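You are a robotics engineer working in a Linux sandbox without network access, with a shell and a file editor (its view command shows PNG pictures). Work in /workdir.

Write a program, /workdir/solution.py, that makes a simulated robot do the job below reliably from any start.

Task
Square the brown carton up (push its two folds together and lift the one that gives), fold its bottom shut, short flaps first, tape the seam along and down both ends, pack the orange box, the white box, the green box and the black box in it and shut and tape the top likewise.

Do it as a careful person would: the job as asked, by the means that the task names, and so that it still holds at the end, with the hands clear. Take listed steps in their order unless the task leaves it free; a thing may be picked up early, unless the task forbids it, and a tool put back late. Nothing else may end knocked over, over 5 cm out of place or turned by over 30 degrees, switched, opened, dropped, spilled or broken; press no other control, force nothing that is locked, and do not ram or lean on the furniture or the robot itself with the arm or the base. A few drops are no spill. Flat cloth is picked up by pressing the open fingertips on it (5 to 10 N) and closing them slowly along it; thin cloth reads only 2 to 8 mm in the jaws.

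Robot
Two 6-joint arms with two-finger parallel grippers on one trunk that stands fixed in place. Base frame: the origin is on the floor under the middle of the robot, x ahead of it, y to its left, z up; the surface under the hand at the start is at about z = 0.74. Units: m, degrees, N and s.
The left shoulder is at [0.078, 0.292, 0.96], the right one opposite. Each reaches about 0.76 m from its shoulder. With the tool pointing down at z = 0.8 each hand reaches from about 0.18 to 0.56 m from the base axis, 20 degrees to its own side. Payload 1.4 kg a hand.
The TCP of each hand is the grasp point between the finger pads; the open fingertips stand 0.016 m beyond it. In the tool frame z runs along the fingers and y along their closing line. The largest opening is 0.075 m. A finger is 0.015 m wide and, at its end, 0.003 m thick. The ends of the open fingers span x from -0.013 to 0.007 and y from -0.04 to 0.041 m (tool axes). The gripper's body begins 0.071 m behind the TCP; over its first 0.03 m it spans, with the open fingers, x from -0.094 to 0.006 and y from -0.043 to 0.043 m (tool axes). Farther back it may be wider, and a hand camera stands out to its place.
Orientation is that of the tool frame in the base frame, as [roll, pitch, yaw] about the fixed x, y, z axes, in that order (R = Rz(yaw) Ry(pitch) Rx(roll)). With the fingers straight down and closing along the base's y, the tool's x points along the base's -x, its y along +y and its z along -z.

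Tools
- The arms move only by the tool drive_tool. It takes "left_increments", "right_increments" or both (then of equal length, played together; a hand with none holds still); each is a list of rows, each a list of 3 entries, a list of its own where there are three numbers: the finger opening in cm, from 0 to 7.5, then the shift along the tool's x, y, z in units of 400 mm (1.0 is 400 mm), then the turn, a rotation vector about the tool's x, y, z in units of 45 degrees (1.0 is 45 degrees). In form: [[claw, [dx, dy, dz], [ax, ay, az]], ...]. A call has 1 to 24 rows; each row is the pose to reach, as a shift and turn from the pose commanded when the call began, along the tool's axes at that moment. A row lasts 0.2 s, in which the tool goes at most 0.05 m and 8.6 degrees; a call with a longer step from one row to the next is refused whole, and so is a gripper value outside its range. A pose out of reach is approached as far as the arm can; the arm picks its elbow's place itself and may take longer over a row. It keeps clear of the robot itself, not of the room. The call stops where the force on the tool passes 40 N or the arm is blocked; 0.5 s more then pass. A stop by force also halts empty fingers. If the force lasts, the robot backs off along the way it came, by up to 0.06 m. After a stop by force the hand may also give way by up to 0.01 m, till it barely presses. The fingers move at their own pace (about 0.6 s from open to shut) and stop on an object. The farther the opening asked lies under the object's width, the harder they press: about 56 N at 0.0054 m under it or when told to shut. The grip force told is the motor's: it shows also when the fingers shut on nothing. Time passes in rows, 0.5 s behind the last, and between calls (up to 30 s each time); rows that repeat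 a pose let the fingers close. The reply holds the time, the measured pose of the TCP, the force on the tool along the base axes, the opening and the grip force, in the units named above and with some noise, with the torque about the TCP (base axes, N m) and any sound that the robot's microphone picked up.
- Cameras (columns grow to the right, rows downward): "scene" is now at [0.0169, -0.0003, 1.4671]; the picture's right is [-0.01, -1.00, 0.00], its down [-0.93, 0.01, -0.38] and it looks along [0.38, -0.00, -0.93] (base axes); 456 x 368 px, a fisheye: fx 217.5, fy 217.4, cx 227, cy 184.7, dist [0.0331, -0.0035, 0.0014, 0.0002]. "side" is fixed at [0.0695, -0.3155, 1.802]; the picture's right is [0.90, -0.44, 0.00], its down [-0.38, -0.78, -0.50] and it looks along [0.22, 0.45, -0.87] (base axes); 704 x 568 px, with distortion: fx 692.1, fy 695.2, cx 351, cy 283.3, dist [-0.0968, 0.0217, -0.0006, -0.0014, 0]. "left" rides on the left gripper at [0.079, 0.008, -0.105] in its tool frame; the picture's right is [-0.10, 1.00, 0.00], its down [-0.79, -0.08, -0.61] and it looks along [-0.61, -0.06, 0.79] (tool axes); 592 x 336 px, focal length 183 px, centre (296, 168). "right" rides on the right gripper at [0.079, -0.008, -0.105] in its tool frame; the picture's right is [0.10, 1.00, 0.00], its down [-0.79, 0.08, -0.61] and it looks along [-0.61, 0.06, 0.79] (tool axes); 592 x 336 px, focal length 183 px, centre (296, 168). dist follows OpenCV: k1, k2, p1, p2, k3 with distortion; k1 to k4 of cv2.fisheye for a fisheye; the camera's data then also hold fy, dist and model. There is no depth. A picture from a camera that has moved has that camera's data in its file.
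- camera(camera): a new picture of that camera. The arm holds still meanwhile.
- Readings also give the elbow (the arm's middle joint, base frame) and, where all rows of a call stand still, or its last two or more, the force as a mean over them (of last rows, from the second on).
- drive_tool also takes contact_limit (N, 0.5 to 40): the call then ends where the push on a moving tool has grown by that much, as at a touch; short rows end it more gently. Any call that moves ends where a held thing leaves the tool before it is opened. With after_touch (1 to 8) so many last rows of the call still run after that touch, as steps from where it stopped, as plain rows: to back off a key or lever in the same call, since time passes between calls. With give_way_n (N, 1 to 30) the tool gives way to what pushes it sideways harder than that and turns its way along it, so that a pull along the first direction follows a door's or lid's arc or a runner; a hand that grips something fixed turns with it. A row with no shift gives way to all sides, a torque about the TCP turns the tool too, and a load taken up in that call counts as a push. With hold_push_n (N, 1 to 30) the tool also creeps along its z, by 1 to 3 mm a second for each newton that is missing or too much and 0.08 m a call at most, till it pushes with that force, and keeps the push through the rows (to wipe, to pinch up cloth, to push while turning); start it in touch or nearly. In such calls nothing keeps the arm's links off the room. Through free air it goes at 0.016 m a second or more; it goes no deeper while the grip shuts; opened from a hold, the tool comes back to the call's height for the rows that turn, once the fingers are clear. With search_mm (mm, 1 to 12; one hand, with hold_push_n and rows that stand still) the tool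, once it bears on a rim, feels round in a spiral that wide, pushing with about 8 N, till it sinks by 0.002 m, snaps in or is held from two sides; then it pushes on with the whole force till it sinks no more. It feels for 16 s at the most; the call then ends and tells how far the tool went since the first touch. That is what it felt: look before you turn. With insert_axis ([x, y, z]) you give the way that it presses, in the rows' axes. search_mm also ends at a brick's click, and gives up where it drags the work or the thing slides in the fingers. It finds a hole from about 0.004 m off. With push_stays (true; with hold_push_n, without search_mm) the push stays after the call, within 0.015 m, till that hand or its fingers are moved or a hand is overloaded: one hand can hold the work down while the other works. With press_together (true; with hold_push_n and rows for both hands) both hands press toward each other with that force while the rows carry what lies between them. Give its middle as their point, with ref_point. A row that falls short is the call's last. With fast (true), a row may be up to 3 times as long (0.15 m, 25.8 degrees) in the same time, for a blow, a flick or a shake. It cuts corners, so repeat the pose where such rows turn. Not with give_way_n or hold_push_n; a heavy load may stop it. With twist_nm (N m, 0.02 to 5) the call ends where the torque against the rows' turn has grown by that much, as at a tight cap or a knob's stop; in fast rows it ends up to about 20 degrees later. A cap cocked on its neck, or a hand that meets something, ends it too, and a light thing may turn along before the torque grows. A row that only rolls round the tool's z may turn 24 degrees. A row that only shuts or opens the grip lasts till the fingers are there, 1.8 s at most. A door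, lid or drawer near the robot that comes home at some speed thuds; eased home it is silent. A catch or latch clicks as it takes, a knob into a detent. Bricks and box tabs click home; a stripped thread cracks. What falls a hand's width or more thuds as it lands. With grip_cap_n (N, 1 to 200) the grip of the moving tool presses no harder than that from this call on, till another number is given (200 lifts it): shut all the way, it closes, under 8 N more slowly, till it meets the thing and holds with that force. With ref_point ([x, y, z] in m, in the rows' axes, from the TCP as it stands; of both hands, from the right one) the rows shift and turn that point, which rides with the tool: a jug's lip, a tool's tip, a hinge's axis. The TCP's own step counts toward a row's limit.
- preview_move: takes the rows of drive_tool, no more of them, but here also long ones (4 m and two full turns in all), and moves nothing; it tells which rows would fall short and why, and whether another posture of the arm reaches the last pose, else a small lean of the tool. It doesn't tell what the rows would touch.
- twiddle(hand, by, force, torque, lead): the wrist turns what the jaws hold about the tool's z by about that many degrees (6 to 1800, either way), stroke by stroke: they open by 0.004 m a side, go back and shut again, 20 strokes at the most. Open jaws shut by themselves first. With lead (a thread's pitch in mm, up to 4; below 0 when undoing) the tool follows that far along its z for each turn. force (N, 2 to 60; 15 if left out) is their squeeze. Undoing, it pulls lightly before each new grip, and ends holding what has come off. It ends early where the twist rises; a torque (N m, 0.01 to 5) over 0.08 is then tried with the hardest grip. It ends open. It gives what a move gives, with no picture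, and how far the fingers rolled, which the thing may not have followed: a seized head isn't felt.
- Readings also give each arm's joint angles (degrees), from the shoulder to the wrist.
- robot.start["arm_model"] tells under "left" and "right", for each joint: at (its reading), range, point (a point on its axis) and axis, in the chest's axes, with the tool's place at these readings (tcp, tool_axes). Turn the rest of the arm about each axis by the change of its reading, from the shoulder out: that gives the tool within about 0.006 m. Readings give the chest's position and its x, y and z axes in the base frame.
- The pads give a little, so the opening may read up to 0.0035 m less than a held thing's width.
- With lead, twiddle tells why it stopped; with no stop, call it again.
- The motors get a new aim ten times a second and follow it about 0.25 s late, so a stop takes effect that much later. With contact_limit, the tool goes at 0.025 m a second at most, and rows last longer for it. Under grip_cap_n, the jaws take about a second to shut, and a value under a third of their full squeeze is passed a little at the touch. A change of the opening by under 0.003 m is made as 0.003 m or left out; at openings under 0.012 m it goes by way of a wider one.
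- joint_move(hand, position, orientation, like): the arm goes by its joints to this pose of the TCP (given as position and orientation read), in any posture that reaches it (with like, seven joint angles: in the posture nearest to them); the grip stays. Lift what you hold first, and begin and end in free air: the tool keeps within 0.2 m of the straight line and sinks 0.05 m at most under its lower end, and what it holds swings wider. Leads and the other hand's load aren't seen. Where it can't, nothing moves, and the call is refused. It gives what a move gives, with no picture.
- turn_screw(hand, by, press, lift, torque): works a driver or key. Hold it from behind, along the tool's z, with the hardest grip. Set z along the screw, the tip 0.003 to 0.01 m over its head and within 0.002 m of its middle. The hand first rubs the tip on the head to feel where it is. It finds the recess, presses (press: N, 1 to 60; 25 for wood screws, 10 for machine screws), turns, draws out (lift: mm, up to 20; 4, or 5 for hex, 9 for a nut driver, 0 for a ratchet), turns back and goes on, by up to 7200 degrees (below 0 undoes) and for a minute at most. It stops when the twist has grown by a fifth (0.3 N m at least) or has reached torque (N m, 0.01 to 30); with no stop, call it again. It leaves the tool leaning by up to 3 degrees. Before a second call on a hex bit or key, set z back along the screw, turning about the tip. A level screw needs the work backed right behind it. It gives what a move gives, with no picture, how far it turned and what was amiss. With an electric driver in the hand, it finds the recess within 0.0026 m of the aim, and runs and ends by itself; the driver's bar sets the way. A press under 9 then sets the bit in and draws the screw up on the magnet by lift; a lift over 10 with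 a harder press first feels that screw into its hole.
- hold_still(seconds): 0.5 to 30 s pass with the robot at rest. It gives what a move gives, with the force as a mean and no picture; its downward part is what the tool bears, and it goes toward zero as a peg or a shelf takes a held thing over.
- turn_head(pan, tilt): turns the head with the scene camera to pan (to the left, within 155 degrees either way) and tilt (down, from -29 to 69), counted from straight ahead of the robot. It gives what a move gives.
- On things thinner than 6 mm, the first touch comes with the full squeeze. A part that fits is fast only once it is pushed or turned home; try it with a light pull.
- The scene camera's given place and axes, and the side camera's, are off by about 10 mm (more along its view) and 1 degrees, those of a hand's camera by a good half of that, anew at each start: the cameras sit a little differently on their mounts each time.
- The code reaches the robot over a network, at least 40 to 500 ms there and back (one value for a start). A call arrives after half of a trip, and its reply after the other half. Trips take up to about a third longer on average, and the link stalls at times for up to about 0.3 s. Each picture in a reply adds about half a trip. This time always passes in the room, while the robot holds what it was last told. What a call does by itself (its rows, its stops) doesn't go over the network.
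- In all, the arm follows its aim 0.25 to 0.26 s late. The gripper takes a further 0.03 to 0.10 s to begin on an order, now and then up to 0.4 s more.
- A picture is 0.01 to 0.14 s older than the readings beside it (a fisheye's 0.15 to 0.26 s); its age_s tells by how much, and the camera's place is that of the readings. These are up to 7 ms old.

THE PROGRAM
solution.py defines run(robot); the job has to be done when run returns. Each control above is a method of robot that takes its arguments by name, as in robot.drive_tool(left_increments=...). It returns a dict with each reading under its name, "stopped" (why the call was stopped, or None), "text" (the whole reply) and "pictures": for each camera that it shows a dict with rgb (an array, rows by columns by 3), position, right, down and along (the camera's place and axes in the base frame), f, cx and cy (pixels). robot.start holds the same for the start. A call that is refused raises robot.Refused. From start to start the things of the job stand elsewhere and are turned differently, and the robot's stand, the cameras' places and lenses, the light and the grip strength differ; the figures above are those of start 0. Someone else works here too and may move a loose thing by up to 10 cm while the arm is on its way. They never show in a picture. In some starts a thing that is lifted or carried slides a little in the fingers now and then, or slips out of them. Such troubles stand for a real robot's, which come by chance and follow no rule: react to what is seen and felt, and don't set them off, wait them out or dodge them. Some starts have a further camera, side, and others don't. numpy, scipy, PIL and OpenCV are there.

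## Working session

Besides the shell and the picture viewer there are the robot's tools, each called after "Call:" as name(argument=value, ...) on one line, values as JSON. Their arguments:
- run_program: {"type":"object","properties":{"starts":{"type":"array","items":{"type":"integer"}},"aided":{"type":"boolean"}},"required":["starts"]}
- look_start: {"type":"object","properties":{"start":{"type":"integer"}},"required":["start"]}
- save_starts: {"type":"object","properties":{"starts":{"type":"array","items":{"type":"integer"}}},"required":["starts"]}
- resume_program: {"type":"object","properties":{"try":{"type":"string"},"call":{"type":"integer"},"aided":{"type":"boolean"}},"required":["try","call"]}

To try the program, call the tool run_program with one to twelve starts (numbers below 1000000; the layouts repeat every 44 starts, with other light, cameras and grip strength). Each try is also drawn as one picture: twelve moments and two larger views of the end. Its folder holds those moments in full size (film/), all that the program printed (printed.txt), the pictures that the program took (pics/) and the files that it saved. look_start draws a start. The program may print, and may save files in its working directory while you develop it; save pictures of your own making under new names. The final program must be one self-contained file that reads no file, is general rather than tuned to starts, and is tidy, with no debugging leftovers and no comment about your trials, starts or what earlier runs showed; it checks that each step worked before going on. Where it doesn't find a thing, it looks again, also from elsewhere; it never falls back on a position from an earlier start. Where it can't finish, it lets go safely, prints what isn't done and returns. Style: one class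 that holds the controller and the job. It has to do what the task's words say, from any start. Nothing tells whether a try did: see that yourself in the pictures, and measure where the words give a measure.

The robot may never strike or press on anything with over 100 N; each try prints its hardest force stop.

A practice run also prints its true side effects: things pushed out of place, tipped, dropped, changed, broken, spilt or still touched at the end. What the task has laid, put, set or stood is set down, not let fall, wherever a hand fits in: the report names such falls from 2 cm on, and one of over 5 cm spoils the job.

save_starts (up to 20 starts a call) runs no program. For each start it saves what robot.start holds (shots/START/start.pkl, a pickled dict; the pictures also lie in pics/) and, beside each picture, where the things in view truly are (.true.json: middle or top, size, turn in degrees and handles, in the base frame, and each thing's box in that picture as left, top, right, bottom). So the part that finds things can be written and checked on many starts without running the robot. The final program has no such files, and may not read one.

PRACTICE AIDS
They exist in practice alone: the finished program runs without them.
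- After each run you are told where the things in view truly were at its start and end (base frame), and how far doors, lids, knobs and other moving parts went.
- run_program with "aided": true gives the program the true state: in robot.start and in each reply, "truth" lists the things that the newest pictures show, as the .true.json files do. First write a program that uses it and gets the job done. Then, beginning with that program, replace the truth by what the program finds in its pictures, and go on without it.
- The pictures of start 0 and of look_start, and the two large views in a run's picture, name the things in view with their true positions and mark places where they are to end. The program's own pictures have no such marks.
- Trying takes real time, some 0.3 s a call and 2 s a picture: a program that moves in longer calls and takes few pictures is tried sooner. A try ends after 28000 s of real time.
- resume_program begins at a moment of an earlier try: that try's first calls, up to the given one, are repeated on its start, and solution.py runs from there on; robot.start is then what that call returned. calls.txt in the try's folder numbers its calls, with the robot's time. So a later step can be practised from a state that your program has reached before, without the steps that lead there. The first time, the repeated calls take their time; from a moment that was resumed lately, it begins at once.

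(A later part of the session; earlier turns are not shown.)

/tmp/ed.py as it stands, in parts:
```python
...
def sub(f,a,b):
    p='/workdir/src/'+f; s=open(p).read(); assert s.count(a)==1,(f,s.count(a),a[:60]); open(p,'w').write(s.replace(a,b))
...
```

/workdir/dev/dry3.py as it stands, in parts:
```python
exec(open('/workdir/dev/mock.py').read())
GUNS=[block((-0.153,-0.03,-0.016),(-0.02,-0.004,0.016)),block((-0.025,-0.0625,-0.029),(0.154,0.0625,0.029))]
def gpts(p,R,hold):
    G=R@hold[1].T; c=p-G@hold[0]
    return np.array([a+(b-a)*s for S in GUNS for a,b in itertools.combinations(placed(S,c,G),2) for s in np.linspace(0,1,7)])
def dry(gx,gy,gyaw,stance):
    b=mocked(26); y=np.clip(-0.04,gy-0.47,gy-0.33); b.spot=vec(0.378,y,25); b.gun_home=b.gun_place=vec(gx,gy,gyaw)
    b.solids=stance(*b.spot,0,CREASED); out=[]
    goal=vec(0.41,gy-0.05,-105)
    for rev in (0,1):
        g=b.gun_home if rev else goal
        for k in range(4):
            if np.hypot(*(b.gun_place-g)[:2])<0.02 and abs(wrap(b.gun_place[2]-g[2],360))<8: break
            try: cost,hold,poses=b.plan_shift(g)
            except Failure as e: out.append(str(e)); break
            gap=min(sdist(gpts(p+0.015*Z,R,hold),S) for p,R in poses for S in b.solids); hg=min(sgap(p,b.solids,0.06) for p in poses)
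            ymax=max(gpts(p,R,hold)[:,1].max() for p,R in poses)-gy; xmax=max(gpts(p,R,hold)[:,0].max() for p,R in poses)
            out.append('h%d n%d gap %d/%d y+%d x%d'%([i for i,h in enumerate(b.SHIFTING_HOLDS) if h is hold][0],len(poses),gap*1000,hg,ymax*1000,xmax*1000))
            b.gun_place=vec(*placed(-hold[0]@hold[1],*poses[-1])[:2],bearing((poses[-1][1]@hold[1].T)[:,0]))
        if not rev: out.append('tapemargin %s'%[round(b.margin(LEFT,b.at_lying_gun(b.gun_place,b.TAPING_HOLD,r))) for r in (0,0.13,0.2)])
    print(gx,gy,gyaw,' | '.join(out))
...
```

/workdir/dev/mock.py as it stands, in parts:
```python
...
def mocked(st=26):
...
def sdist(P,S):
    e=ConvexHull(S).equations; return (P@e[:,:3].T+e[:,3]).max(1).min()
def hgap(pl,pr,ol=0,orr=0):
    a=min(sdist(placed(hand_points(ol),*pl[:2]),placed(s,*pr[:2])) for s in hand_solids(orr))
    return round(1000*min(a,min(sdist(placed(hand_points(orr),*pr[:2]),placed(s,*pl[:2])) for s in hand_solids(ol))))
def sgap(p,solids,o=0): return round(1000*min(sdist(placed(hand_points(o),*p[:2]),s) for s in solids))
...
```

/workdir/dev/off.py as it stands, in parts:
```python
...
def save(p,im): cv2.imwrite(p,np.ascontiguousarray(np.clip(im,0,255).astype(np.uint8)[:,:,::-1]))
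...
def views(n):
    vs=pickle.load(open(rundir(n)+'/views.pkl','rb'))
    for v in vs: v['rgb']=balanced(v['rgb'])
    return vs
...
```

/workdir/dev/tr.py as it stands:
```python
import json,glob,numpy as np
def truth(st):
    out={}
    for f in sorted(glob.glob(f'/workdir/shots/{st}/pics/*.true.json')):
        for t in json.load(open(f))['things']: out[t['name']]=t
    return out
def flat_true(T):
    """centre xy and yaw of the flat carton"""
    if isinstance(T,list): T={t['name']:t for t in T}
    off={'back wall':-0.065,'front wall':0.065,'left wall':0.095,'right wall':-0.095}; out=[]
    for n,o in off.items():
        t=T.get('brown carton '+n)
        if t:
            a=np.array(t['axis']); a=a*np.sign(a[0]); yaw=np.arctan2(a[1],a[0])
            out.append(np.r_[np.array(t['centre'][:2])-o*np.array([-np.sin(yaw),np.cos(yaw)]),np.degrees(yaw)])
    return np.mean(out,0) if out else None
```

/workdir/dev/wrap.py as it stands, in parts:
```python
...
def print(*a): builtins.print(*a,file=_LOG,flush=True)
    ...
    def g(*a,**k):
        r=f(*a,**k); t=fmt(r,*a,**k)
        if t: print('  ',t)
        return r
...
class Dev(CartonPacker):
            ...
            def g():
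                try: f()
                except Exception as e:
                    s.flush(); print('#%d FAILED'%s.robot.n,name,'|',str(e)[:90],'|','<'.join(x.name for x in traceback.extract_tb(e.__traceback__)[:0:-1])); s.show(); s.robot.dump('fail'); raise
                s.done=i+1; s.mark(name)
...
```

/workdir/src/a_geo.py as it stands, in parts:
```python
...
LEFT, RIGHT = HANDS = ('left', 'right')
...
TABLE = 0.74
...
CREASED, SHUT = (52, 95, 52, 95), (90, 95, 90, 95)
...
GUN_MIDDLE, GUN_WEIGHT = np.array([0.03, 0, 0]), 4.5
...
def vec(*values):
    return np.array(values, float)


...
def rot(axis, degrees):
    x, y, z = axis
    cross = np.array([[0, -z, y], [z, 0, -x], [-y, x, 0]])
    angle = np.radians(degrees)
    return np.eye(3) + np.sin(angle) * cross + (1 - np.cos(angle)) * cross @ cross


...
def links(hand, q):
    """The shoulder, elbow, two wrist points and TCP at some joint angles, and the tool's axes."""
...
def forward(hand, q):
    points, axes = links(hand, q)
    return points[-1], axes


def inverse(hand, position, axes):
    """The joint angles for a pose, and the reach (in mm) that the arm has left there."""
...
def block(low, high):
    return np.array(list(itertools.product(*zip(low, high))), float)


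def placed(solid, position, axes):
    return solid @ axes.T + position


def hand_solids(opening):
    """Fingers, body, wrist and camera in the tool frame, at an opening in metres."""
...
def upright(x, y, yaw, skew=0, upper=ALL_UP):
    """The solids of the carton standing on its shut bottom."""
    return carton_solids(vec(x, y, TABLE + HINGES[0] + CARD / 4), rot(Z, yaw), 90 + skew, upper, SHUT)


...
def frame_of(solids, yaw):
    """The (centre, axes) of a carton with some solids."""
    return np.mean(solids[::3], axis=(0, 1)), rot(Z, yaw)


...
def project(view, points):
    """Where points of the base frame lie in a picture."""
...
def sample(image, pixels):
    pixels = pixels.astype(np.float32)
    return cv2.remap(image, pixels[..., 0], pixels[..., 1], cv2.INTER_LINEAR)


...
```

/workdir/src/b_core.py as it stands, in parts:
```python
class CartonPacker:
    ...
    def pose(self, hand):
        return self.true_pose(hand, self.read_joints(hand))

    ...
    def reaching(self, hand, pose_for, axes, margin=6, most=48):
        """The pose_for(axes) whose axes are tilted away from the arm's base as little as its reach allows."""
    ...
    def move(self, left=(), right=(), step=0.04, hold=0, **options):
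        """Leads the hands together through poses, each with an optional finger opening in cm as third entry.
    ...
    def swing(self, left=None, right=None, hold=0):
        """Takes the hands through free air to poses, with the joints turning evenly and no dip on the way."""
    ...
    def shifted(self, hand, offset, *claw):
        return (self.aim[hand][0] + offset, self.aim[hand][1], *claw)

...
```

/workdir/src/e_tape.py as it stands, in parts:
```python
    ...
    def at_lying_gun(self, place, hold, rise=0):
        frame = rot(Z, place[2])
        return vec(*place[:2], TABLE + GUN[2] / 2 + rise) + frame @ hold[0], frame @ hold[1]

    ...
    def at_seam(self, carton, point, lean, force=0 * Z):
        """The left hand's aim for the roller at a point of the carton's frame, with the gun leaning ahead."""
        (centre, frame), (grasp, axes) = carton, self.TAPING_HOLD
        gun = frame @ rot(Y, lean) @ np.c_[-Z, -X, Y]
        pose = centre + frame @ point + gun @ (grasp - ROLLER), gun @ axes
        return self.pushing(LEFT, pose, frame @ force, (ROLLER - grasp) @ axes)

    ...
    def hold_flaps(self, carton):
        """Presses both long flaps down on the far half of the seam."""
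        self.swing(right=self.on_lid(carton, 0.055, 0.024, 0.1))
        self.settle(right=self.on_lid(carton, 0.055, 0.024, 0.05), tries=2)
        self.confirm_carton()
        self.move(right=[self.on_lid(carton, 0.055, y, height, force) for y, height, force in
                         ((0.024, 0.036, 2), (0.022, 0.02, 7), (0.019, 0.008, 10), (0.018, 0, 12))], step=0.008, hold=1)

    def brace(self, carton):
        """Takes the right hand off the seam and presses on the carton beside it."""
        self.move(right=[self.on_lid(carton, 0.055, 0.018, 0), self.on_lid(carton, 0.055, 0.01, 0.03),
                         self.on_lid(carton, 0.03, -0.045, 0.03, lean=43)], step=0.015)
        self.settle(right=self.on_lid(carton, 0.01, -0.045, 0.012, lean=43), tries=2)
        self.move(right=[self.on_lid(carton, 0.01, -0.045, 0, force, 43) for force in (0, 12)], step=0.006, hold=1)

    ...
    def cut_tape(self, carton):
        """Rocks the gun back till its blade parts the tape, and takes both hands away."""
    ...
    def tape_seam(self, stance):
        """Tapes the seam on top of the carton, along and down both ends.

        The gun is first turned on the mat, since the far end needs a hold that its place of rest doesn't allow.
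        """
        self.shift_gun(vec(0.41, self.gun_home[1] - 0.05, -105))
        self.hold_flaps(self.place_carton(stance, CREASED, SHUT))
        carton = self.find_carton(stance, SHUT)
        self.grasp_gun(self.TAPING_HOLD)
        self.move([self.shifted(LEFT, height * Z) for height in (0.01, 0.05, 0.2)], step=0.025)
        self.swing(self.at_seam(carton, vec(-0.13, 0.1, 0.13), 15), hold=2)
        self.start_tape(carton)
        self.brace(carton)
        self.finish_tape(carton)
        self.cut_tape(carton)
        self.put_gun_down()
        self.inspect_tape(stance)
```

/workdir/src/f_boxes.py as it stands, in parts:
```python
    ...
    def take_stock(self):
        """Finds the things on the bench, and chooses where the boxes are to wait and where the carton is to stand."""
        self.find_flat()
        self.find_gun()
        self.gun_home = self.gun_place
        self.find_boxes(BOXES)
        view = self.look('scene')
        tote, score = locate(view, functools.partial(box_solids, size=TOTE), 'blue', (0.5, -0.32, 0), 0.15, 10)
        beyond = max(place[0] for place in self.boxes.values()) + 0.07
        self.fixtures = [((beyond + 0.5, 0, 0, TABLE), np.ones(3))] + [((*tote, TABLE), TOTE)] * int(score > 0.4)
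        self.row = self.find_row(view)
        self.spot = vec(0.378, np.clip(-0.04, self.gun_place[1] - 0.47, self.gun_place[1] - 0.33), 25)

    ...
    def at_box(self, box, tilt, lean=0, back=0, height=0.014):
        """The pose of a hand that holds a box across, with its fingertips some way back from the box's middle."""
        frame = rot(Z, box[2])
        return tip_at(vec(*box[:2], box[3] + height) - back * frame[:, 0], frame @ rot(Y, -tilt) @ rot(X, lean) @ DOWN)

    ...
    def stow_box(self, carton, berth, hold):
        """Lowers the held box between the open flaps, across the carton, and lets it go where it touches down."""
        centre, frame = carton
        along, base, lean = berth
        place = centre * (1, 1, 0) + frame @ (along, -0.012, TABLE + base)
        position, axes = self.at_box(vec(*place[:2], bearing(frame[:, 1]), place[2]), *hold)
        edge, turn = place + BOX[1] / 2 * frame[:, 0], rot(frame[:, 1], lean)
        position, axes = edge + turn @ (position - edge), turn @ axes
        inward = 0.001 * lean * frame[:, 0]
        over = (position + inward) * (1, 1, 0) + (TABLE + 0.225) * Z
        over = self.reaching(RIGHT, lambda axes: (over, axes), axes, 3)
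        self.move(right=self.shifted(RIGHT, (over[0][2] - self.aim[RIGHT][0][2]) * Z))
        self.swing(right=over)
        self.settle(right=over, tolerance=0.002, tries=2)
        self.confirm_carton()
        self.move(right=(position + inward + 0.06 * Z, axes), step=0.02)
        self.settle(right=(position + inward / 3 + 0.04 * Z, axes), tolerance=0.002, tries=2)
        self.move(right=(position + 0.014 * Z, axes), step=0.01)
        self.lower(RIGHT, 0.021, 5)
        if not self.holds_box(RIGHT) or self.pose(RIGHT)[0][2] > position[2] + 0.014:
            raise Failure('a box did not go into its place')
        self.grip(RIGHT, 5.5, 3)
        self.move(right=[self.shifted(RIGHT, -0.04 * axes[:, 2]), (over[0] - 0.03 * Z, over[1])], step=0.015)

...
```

View /workdir/start0/pics/000_side.png

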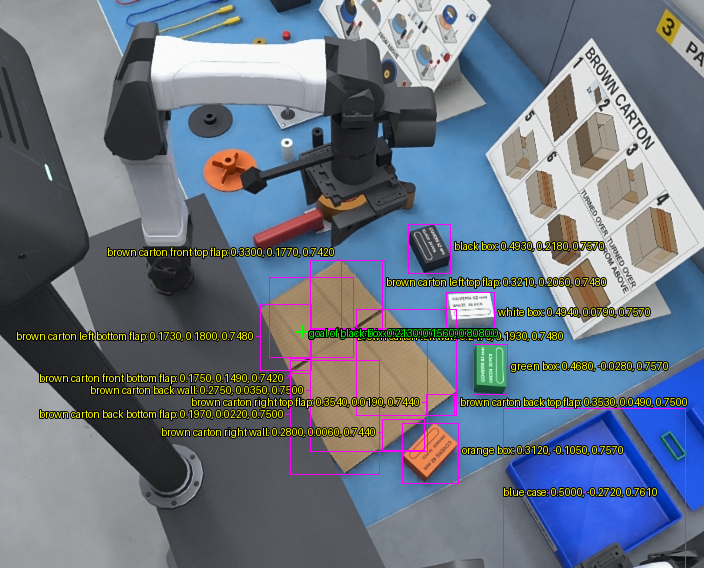

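```bash
cd /workdir; python3 - <<'P'
exec(open('/workdir/dev/ed.py').read())
sub('f_boxes.py',"self.gun_place[1] - 0.33), 25)","self.gun_place[1] - 0.335), 25)")
sub('e_tape.py',"self.gun_home[1] - 0.05, -105","self.gun_home[1] - 0.045, -105")
P
cat > /tmp/d.py <<'P'
__name__='x'
exec(open('/workdir/dev/dry3.py').read())
for y,gy in ((-0.105,0.23),(-0.04,0.3),(-0.04,0.43)):
  for stance in (on_flaps,upright):
    b=mocked(26); b.spot=vec(0.378,y,25); b.gun_place=vec(0.41,gy-0.045,-105); b.solids=stance(*b.spot,0,SHUT); c=frame_of(b.solids,25)
    b.confirm_carton=lambda:None
    b.hold_flaps(c); pr=b.pose(RIGHT)
    old=b.play; trace=[]
    def play(rows,**k):
        for h in rows:
            if h==LEFT:
                q0=inverse(h,*b.command[h])[0]
                for q,_ in rows[h]:
                    for s in (0.5,1): trace.append(forward(h,q0+(q-q0)*s))
                    q0=q
        old(rows,**k)
    b.play=play
    def rep(t,gun=True):
        H=b.TAPING_HOLD; pr=b.pose(RIGHT)
        G=[gpts(*p,H) for p in trace]
        body=[block((0,-0.4,0.86),(0.16,0.4,0.9)),block((-0.1,-0.1,0.7),(0.08,0.1,1.5))]+[np.r_[block(a-0.04,a+0.04),block(c_-0.04,c_+0.04)] for a,c_ in [links(LEFT,inverse(LEFT,*trace[-1])[0])[0][:2]]]
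        print('  ',t,'gun-carton',round(1000*min(sdist(g,S) for g in G for S in b.solids)),'gun-right',round(1000*min(sdist(g,placed(S,*pr)) for g in G for S in hand_solids(0))),'gun-body',round(1000*min(sdist(g,S) for g in G for S in body)),'hands',min(hgap(p,pr,0.022) for p in trace),'zmin',round(min(g[:,2].min() for g in G)-TABLE,3),'xmax',round(max(g[:,0].max() for g in G),3),'margin',min(x[0] for x in b.low if x[1]==LEFT),'rows',len(trace)//2); trace.clear(); b.low.clear()
    print(y,gy,stance.__name__)
    hold=b.TAPING_HOLD
    middle, axes = b.at_lying_gun(b.gun_place, (vec(-0.04, -0.01, 0), hold[1]))
    b.swing((*b.reaching(LEFT, lambda axes: (middle - 0.16 * axes[:, 2], axes), axes, 2), 6), hold=2)
    b.move(b.at_lying_gun(b.gun_place,hold)); print('   grasp hands',min(hgap(p,pr,0.06) for p in trace),'carton',min(sgap(p,b.solids,0.06) for p in trace)); trace.clear()
    b.burden[LEFT] = GUN_WEIGHT * Z, (GUN_MIDDLE - hold[0]) @ hold[1]
    b.move([b.shifted(LEFT, height * Z) for height in (0.01, 0.05, 0.2)], step=0.025); rep('lift')
    b.swing(b.at_seam(c, vec(-0.13, 0.1, 0.13), 15), hold=2); rep('swing')
    b.move([b.at_seam(c, point, 15) for point in (vec(-0.15, 0.05, 0.06), vec(-0.135, 0, -0.015))]); rep('start')
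    b.brace(c); b.move(b.at_seam(c,vec(0.111,0,0.008),42)); trace.clear(); b.steer=0; b.heard='snap'; b.cut_tape(c); rep('cut')
    b.swing(b.at_lying_gun(b.gun_place, hold, 0.2)); rep('back')
P
python3 /tmp/d.py
cat > /tmp/e.py <<'P'
__name__='x'
exec(open('/workdir/dev/dry2.py').read())
b=mocked(26); b.spot=vec(0.378,-0.04,25); b.confirm_carton=lambda:None; c=frame_of(upright(*b.spot),25); b.lower=lambda h,*a:b.move(**{h:b.shifted(h,-0.014*Z)}); b.holds_box=lambda h:True
for berth in b.BERTHS:
    b.swing(right=b.at_box(vec(0.38,-0.4,0,0.81),10,0,0.015,0.019)); b.low.clear(); b.stow_box(c,berth,(10,0,0.015,0.019)); print([(m,q.tolist()) for m,h,q in b.low][1:6])
P
python3 /tmp/e.py
```

```text
-0.105 0.23 on_flaps
   grasp hands 128 carton 126
   lift gun-carton 12 gun-right 41 gun-body 148 hands 150 zmin 0.009 xmax 0.476 margin 10.5 rows 9
   swing gun-carton 35 gun-right 29 gun-body 32 hands 77 zmin 0.167 xmax 0.49 margin 14.7 rows 9
   start gun-carton 16 gun-right 72 gun-body -10 hands 69 zmin 0.109 xmax 0.321 margin 43.0 rows 6
   cut gun-carton -2 gun-right 331 gun-body 156 hands 374 zmin 0.116 xmax 0.672 margin 37.5 rows 22
   back gun-carton 37 gun-right 292 gun-body 98 hands 384 zmin 0.168 xmax 0.541 margin 10.5 rows 7
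-0.105 0.23 upright
   grasp hands 141 carton 139
   lift gun-carton 12 gun-right 39 gun-body 148 hands 149 zmin 0.009 xmax 0.476 margin 10.5 rows 9
   swing gun-carton 47 gun-right 37 gun-body 25 hands 87 zmin 0.129 xmax 0.489 margin 15.4 rows 9
   start gun-carton 16 gun-right 71 gun-body -18 hands 68 zmin 0.044 xmax 0.322 margin 27.1 rows 6
   cut gun-carton -2 gun-right 337 gun-body 157 hands 388 zmin 0.052 xmax 0.673 margin 27.1 rows 22
   back gun-carton 39 gun-right 296 gun-body 100 hands 396 zmin 0.12 xmax 0.543 margin 10.5 rows 7
-0.04 0.3 on_flaps
   grasp hands 134 carton 131
   lift gun-carton 17 gun-right 45 gun-body 147 hands 155 zmin 0.009 xmax 0.476 margin 8.8 rows 9
   swing gun-carton 37 gun-right 26 gun-body 34 hands 77 zmin 0.178 xmax 0.494 margin 12.8 rows 9
   start gun-carton 14 gun-right 71 gun-body -9 hands 68 zmin 0.106 xmax 0.322 margin 38.2 rows 6
   cut gun-carton -2 gun-right 367 gun-body 154 hands 392 zmin 0.114 xmax 0.673 margin 29.8 rows 22
   back gun-carton 35 gun-right 335 gun-body 116 hands 415 zmin 0.173 xmax 0.55 margin 8.8 rows 7
-0.04 0.3 upright
   grasp hands 147 carton 144
   lift gun-carton 17 gun-right 43 gun-body 147 hands 153 zmin 0.009 xmax 0.476 margin 8.8 rows 9
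   swing gun-carton 47 gun-right 35 gun-body 30 hands 90 zmin 0.142 xmax 0.492 margin 13.4 rows 9
   start gun-carton 14 gun-right 70 gun-body -20 hands 67 zmin 0.042 xmax 0.323 margin 25.3 rows 6
   cut gun-carton -2 gun-right 367 gun-body 154 hands 416 zmin 0.05 xmax 0.673 margin 25.1 rows 22
   back gun-carton 38 gun-right 339 gun-body 118 hands 428 zmin 0.124 xmax 0.552 margin 8.8 rows 7
-0.04 0.43 on_flaps
   grasp hands 222 carton 249
   lift gun-carton 134 gun-right 127 gun-body 112 hands 238 zmin 0.009 xmax 0.475 margin 0.7 rows 9
   swing gun-carton 41 gun-right 40 gun-body 34 hands 89 zmin 0.176 xmax 0.536 margin 5.1 rows 9
   start gun-carton 14 gun-right 71 gun-body -9 hands 68 zmin 0.106 xmax 0.322 margin 38.2 rows 6
   cut gun-carton -2 gun-right 367 gun-body 154 hands 392 zmin 0.114 xmax 0.673 margin 29.8 rows 22
   back gun-carton 39 gun-right 367 gun-body 112 hands 423 zmin 0.166 xmax 0.581 margin 0.7 rows 7
-0.04 0.43 upright
   grasp hands 236 carton 249
   lift gun-carton 134 gun-right 128 gun-body 112 hands 238 zmin 0.009 xmax 0.475 margin 0.7 rows 9
   swing gun-carton 53 gun-right 49 gun-body 34 hands 104 zmin 0.144 xmax 0.534 margin 5.7 rows 9
   start gun-carton 14 gun-right 70 gun-body -20 hands 67 zmin 0.042 xmax 0.323 margin 25.3 rows 6
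   cut gun-carton -2 gun-right 367 gun-body 154 hands 416 zmin 0.05 xmax 0.673 margin 25.1 rows 22
   back gun-carton 41 gun-right 369 gun-body 112 hands 435 zmin 0.121 xmax 0.585 margin 0.7 rows 7
[(np.float64(4.1), [36.0, 28.0, 72.0, 84.0, 77.0, -79.0]), (np.float64(4.1), [36.0, 28.0, 72.0, 84.0, 77.0, -79.0]), (np.float64(5.7), [36.0, 44.0, 75.0, 77.0, 77.0, -79.0]), (np.float64(17.0), [37.0, 43.0, 82.0, 71.0, 77.0, -79.0]), (np.float64(18.9), [37.0, 44.0, 86.0, 65.0, 77.0, -78.0])]
[(np.float64(8.9), [37.0, 30.0, 69.0, 79.0, 80.0, -78.0]), (np.float64(8.9), [37.0, 30.0, 69.0, 79.0, 80.0, -78.0]), (np.float64(13.1), [37.0, 34.0, 91.0, 52.0, 80.0, -78.0]), (np.float64(39.3), [37.0, 36.0, 93.0, 49.0, 80.0, -78.0]), (np.float64(40.1), [37.0, 39.0, 95.0, 44.0, 80.0, -78.0])]
[(np.float64(3.9), [36.0, 29.0, 71.0, 84.0, 76.0, -79.0]), (np.float64(3.9), [36.0, 29.0, 71.0, 84.0, 76.0, -79.0]), (np.float64(1.0), [36.0, 45.0, 66.0, 87.0, 76.0, -79.0]), (np.float64(7.5), [37.0, 42.0, 75.0, 81.0, 76.0, -79.0]), (np.float64(9.5), [37.0, 43.0, 80.0, 75.0, 76.0, -79.0])]
[(np.float64(8.9), [37.0, 30.0, 69.0, 79.0, 80.0, -78.0]), (np.float64(8.9), [37.0, 30.0, 69.0, 79.0, 80.0, -78.0]), (np.float64(13.2), [37.0, 32.0, 87.0, 59.0, 80.0, -78.0]), (np.float64(32.8), [37.0, 33.0, 90.0, 55.0, 80.0, -78.0]), (np.float64(34.5), [37.0, 35.0, 92.0, 50.0, 80.0, -78.0])]
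```

```bash
cd /workdir; cat > /tmp/v.py <<'P'
exec(open('/workdir/dev/off.py').read())
vs=views((72,1)); v=[v for v in vs if v['camera']=='scene'][1]
g=v['truth'].get('red tape gun'); print(g)
c=vec(*g['centre']); R=rot(Z,g['yaw'])
xs,ys=np.meshgrid(np.arange(-0.2,0.2,0.0005),np.arange(0.2,-0.12,-0.0005))
P_=placed(np.dstack([xs,ys,0*xs]),c,R)
save('/tmp/gun.png',sample(v['rgb'],project(v,P_)))
P
python3 /tmp/v.py
```

```text
{'name': 'red tape gun', 'centre': [0.411, 0.339, 0.769], 'size': [0.307, 0.125, 0.058], 'yaw': 12.0, 'tilt': 0, 'foot_top_z': [0.74, 0.798], 'handles': [[0.323, 0.303, 0.769]]}
```

View /tmp/gun.png

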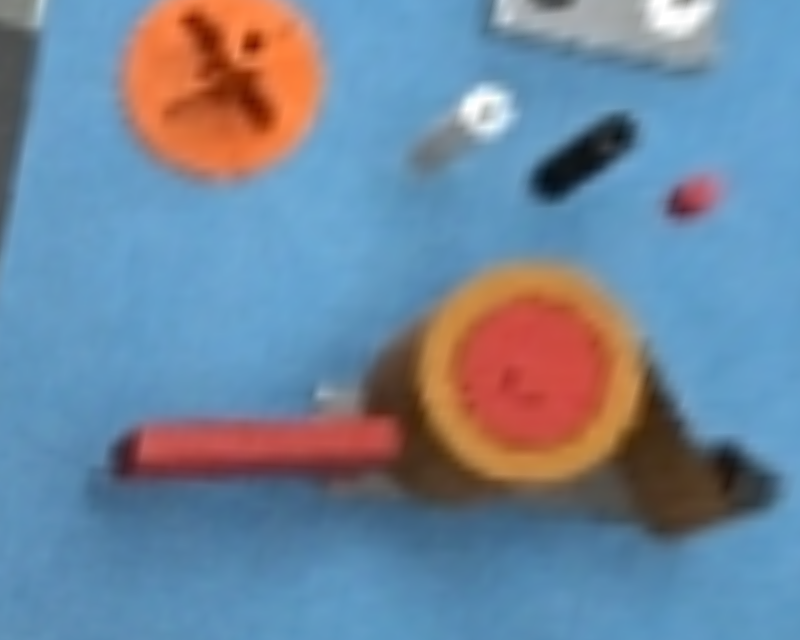

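```bash
cd /workdir; python3 - <<'P'
exec(open('/workdir/dev/ed.py').read())
sub('f_boxes.py',"self.spot = vec(0.378, np.clip(-0.04, self.gun_place[1] - 0.47, self.gun_place[1] - 0.335), 25)","self.spot = vec(0.382, np.clip(-0.04, self.gun_home[1] - 0.47, max(self.gun_home[1] - 0.36, -0.11)), 25)")
sub('e_tape.py',"self.gun_home[1] - 0.045, -105","max(self.gun_home[1] - 0.065, self.spot[1] + 0.29), -105")
sub('e_tape.py',"(vec(-0.15, 0.05, 0.06), vec(-0.135, 0, -0.015))","(vec(-0.135, 0.05, 0.07), vec(-0.13, 0, -0.01))")
sub('f_boxes.py',"position + inward + 0.06 * Z, axes), step=0.02)","position + inward + 0.055 * Z, axes), step=0.02)")
s=open('/workdir/dev/dry3.py').read()
s=s.replace("block((-0.025,-0.0625,-0.029),(0.154,0.0625,0.029))]","np.array([vec(0.035,0.008,z)+rot(Z,a)@(0.055*X) for a in range(0,360,45) for z in (-0.029,0.029)]),block((-0.025,-0.0625,-0.029),(0.154,-0.028,0.029))]")
s=s.replace("y=np.clip(-0.04,gy-0.47,gy-0.33); b.spot=vec(0.378,y,25)","y=np.clip(-0.04,gy-0.47,max(gy-0.36,-0.11)); b.spot=vec(0.382,y,25)").replace("goal=vec(0.41,gy-0.05,-105)","goal=vec(0.41,max(gy-0.065,y+0.29),-105)")
open('/workdir/dev/dry3.py','w').write(s)
P
python3 dev/dry3.py; sed -i 's/vec(-0.15, 0.05, 0.06), vec(-0.135, 0, -0.015)/vec(-0.135, 0.05, 0.07), vec(-0.13, 0, -0.01)/; s/0.378/0.382/; s/gy-0.045/gy-0.06/' /tmp/d.py; python3 /tmp/d.py | grep -v "cut\|back" | head -12;  dev/mk2.sh < /dev/null
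```

```text
0.329 0.432 6 h0 n12 gap 131/200 y+86 x506 | h1 n13 gap 164/212 y+90 x469 | tapemargin [45, 21, 5] | h1 n9 gap 131/212 y+90 x501 | h0 n13 gap 157/214 y+66 x506
0.391 0.434 12 h0 n12 gap 116/196 y+85 x564 | h1 n13 gap 160/210 y+90 x475 | tapemargin [44, 20, 5] | h1 n8 gap 116/205 y+90 x539 | h0 n13 gap 134/196 y+68 x564
0.497 0.44 0 h0 n12 gap 106/185 y+87 x651 | h1 n13 gap 160/209 y+90 x481 | tapemargin [44, 20, 4] | h1 n8 gap 106/193 y+90 x578 | h0 n13 gap 150/185 y+63 x651
0.544 0.373 7 h0 n13 gap 63/139 y+90 x704 | tapemargin [49, 24, 9] | h0 n13 gap 63/139 y+90 x704
0.586 0.325 -2 h0 n13 gap 26/114 y+90 x738 | tapemargin [51, 25, 10] | h0 n13 gap 26/114 y+90 x738
0.509 0.279 10 h0 n13 gap 20/106 y+90 x671 | tapemargin [51, 26, 11] | h0 n13 gap 20/106 y+90 x671
0.39 0.29 7 h0 n13 gap 25/131 y+90 x557 | tapemargin [52, 26, 11] | h0 n13 gap 25/131 y+90 x557
0.458 0.231 1 h0 n13 gap 13/111 y+104 x613 | tapemargin [45, 27, 11] | h0 n13 gap 13/111 y+104 x613
0.372 0.375 5 h0 n13 gap 75/169 y+90 x539 | tapemargin [48, 24, 8] | h0 n13 gap 75/169 y+90 x539
0.45 0.365 3 h0 n13 gap 60/154 y+90 x607 | tapemargin [49, 24, 9] | h0 n13 gap 60/154 y+90 x607
-0.105 0.23 on_flaps
   grasp hands 119 carton 118
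   lift gun-carton 58 gun-right 75 gun-body 148 hands 141 zmin 0.009 xmax 0.461 margin 10.7 rows 9
   swing gun-carton 36 gun-right 39 gun-body 40 hands 75 zmin 0.17 xmax 0.488 margin 14.9 rows 9
   start gun-carton 14 gun-right 66 gun-body 47 hands 64 zmin 0.113 xmax 0.33 margin 44.3 rows 5
-0.105 0.23 upright
   grasp hands 132 carton 132
   lift gun-carton 58 gun-right 74 gun-body 148 hands 140 zmin 0.009 xmax 0.461 margin 10.7 rows 9
   swing gun-carton 45 gun-right 59 gun-body 28 hands 86 zmin 0.132 xmax 0.487 margin 15.6 rows 9
   start gun-carton 14 gun-right 65 gun-body 22 hands 63 zmin 0.049 xmax 0.33 margin 28.5 rows 5
-0.04 0.3 on_flaps
   grasp hands 125 carton 120
```

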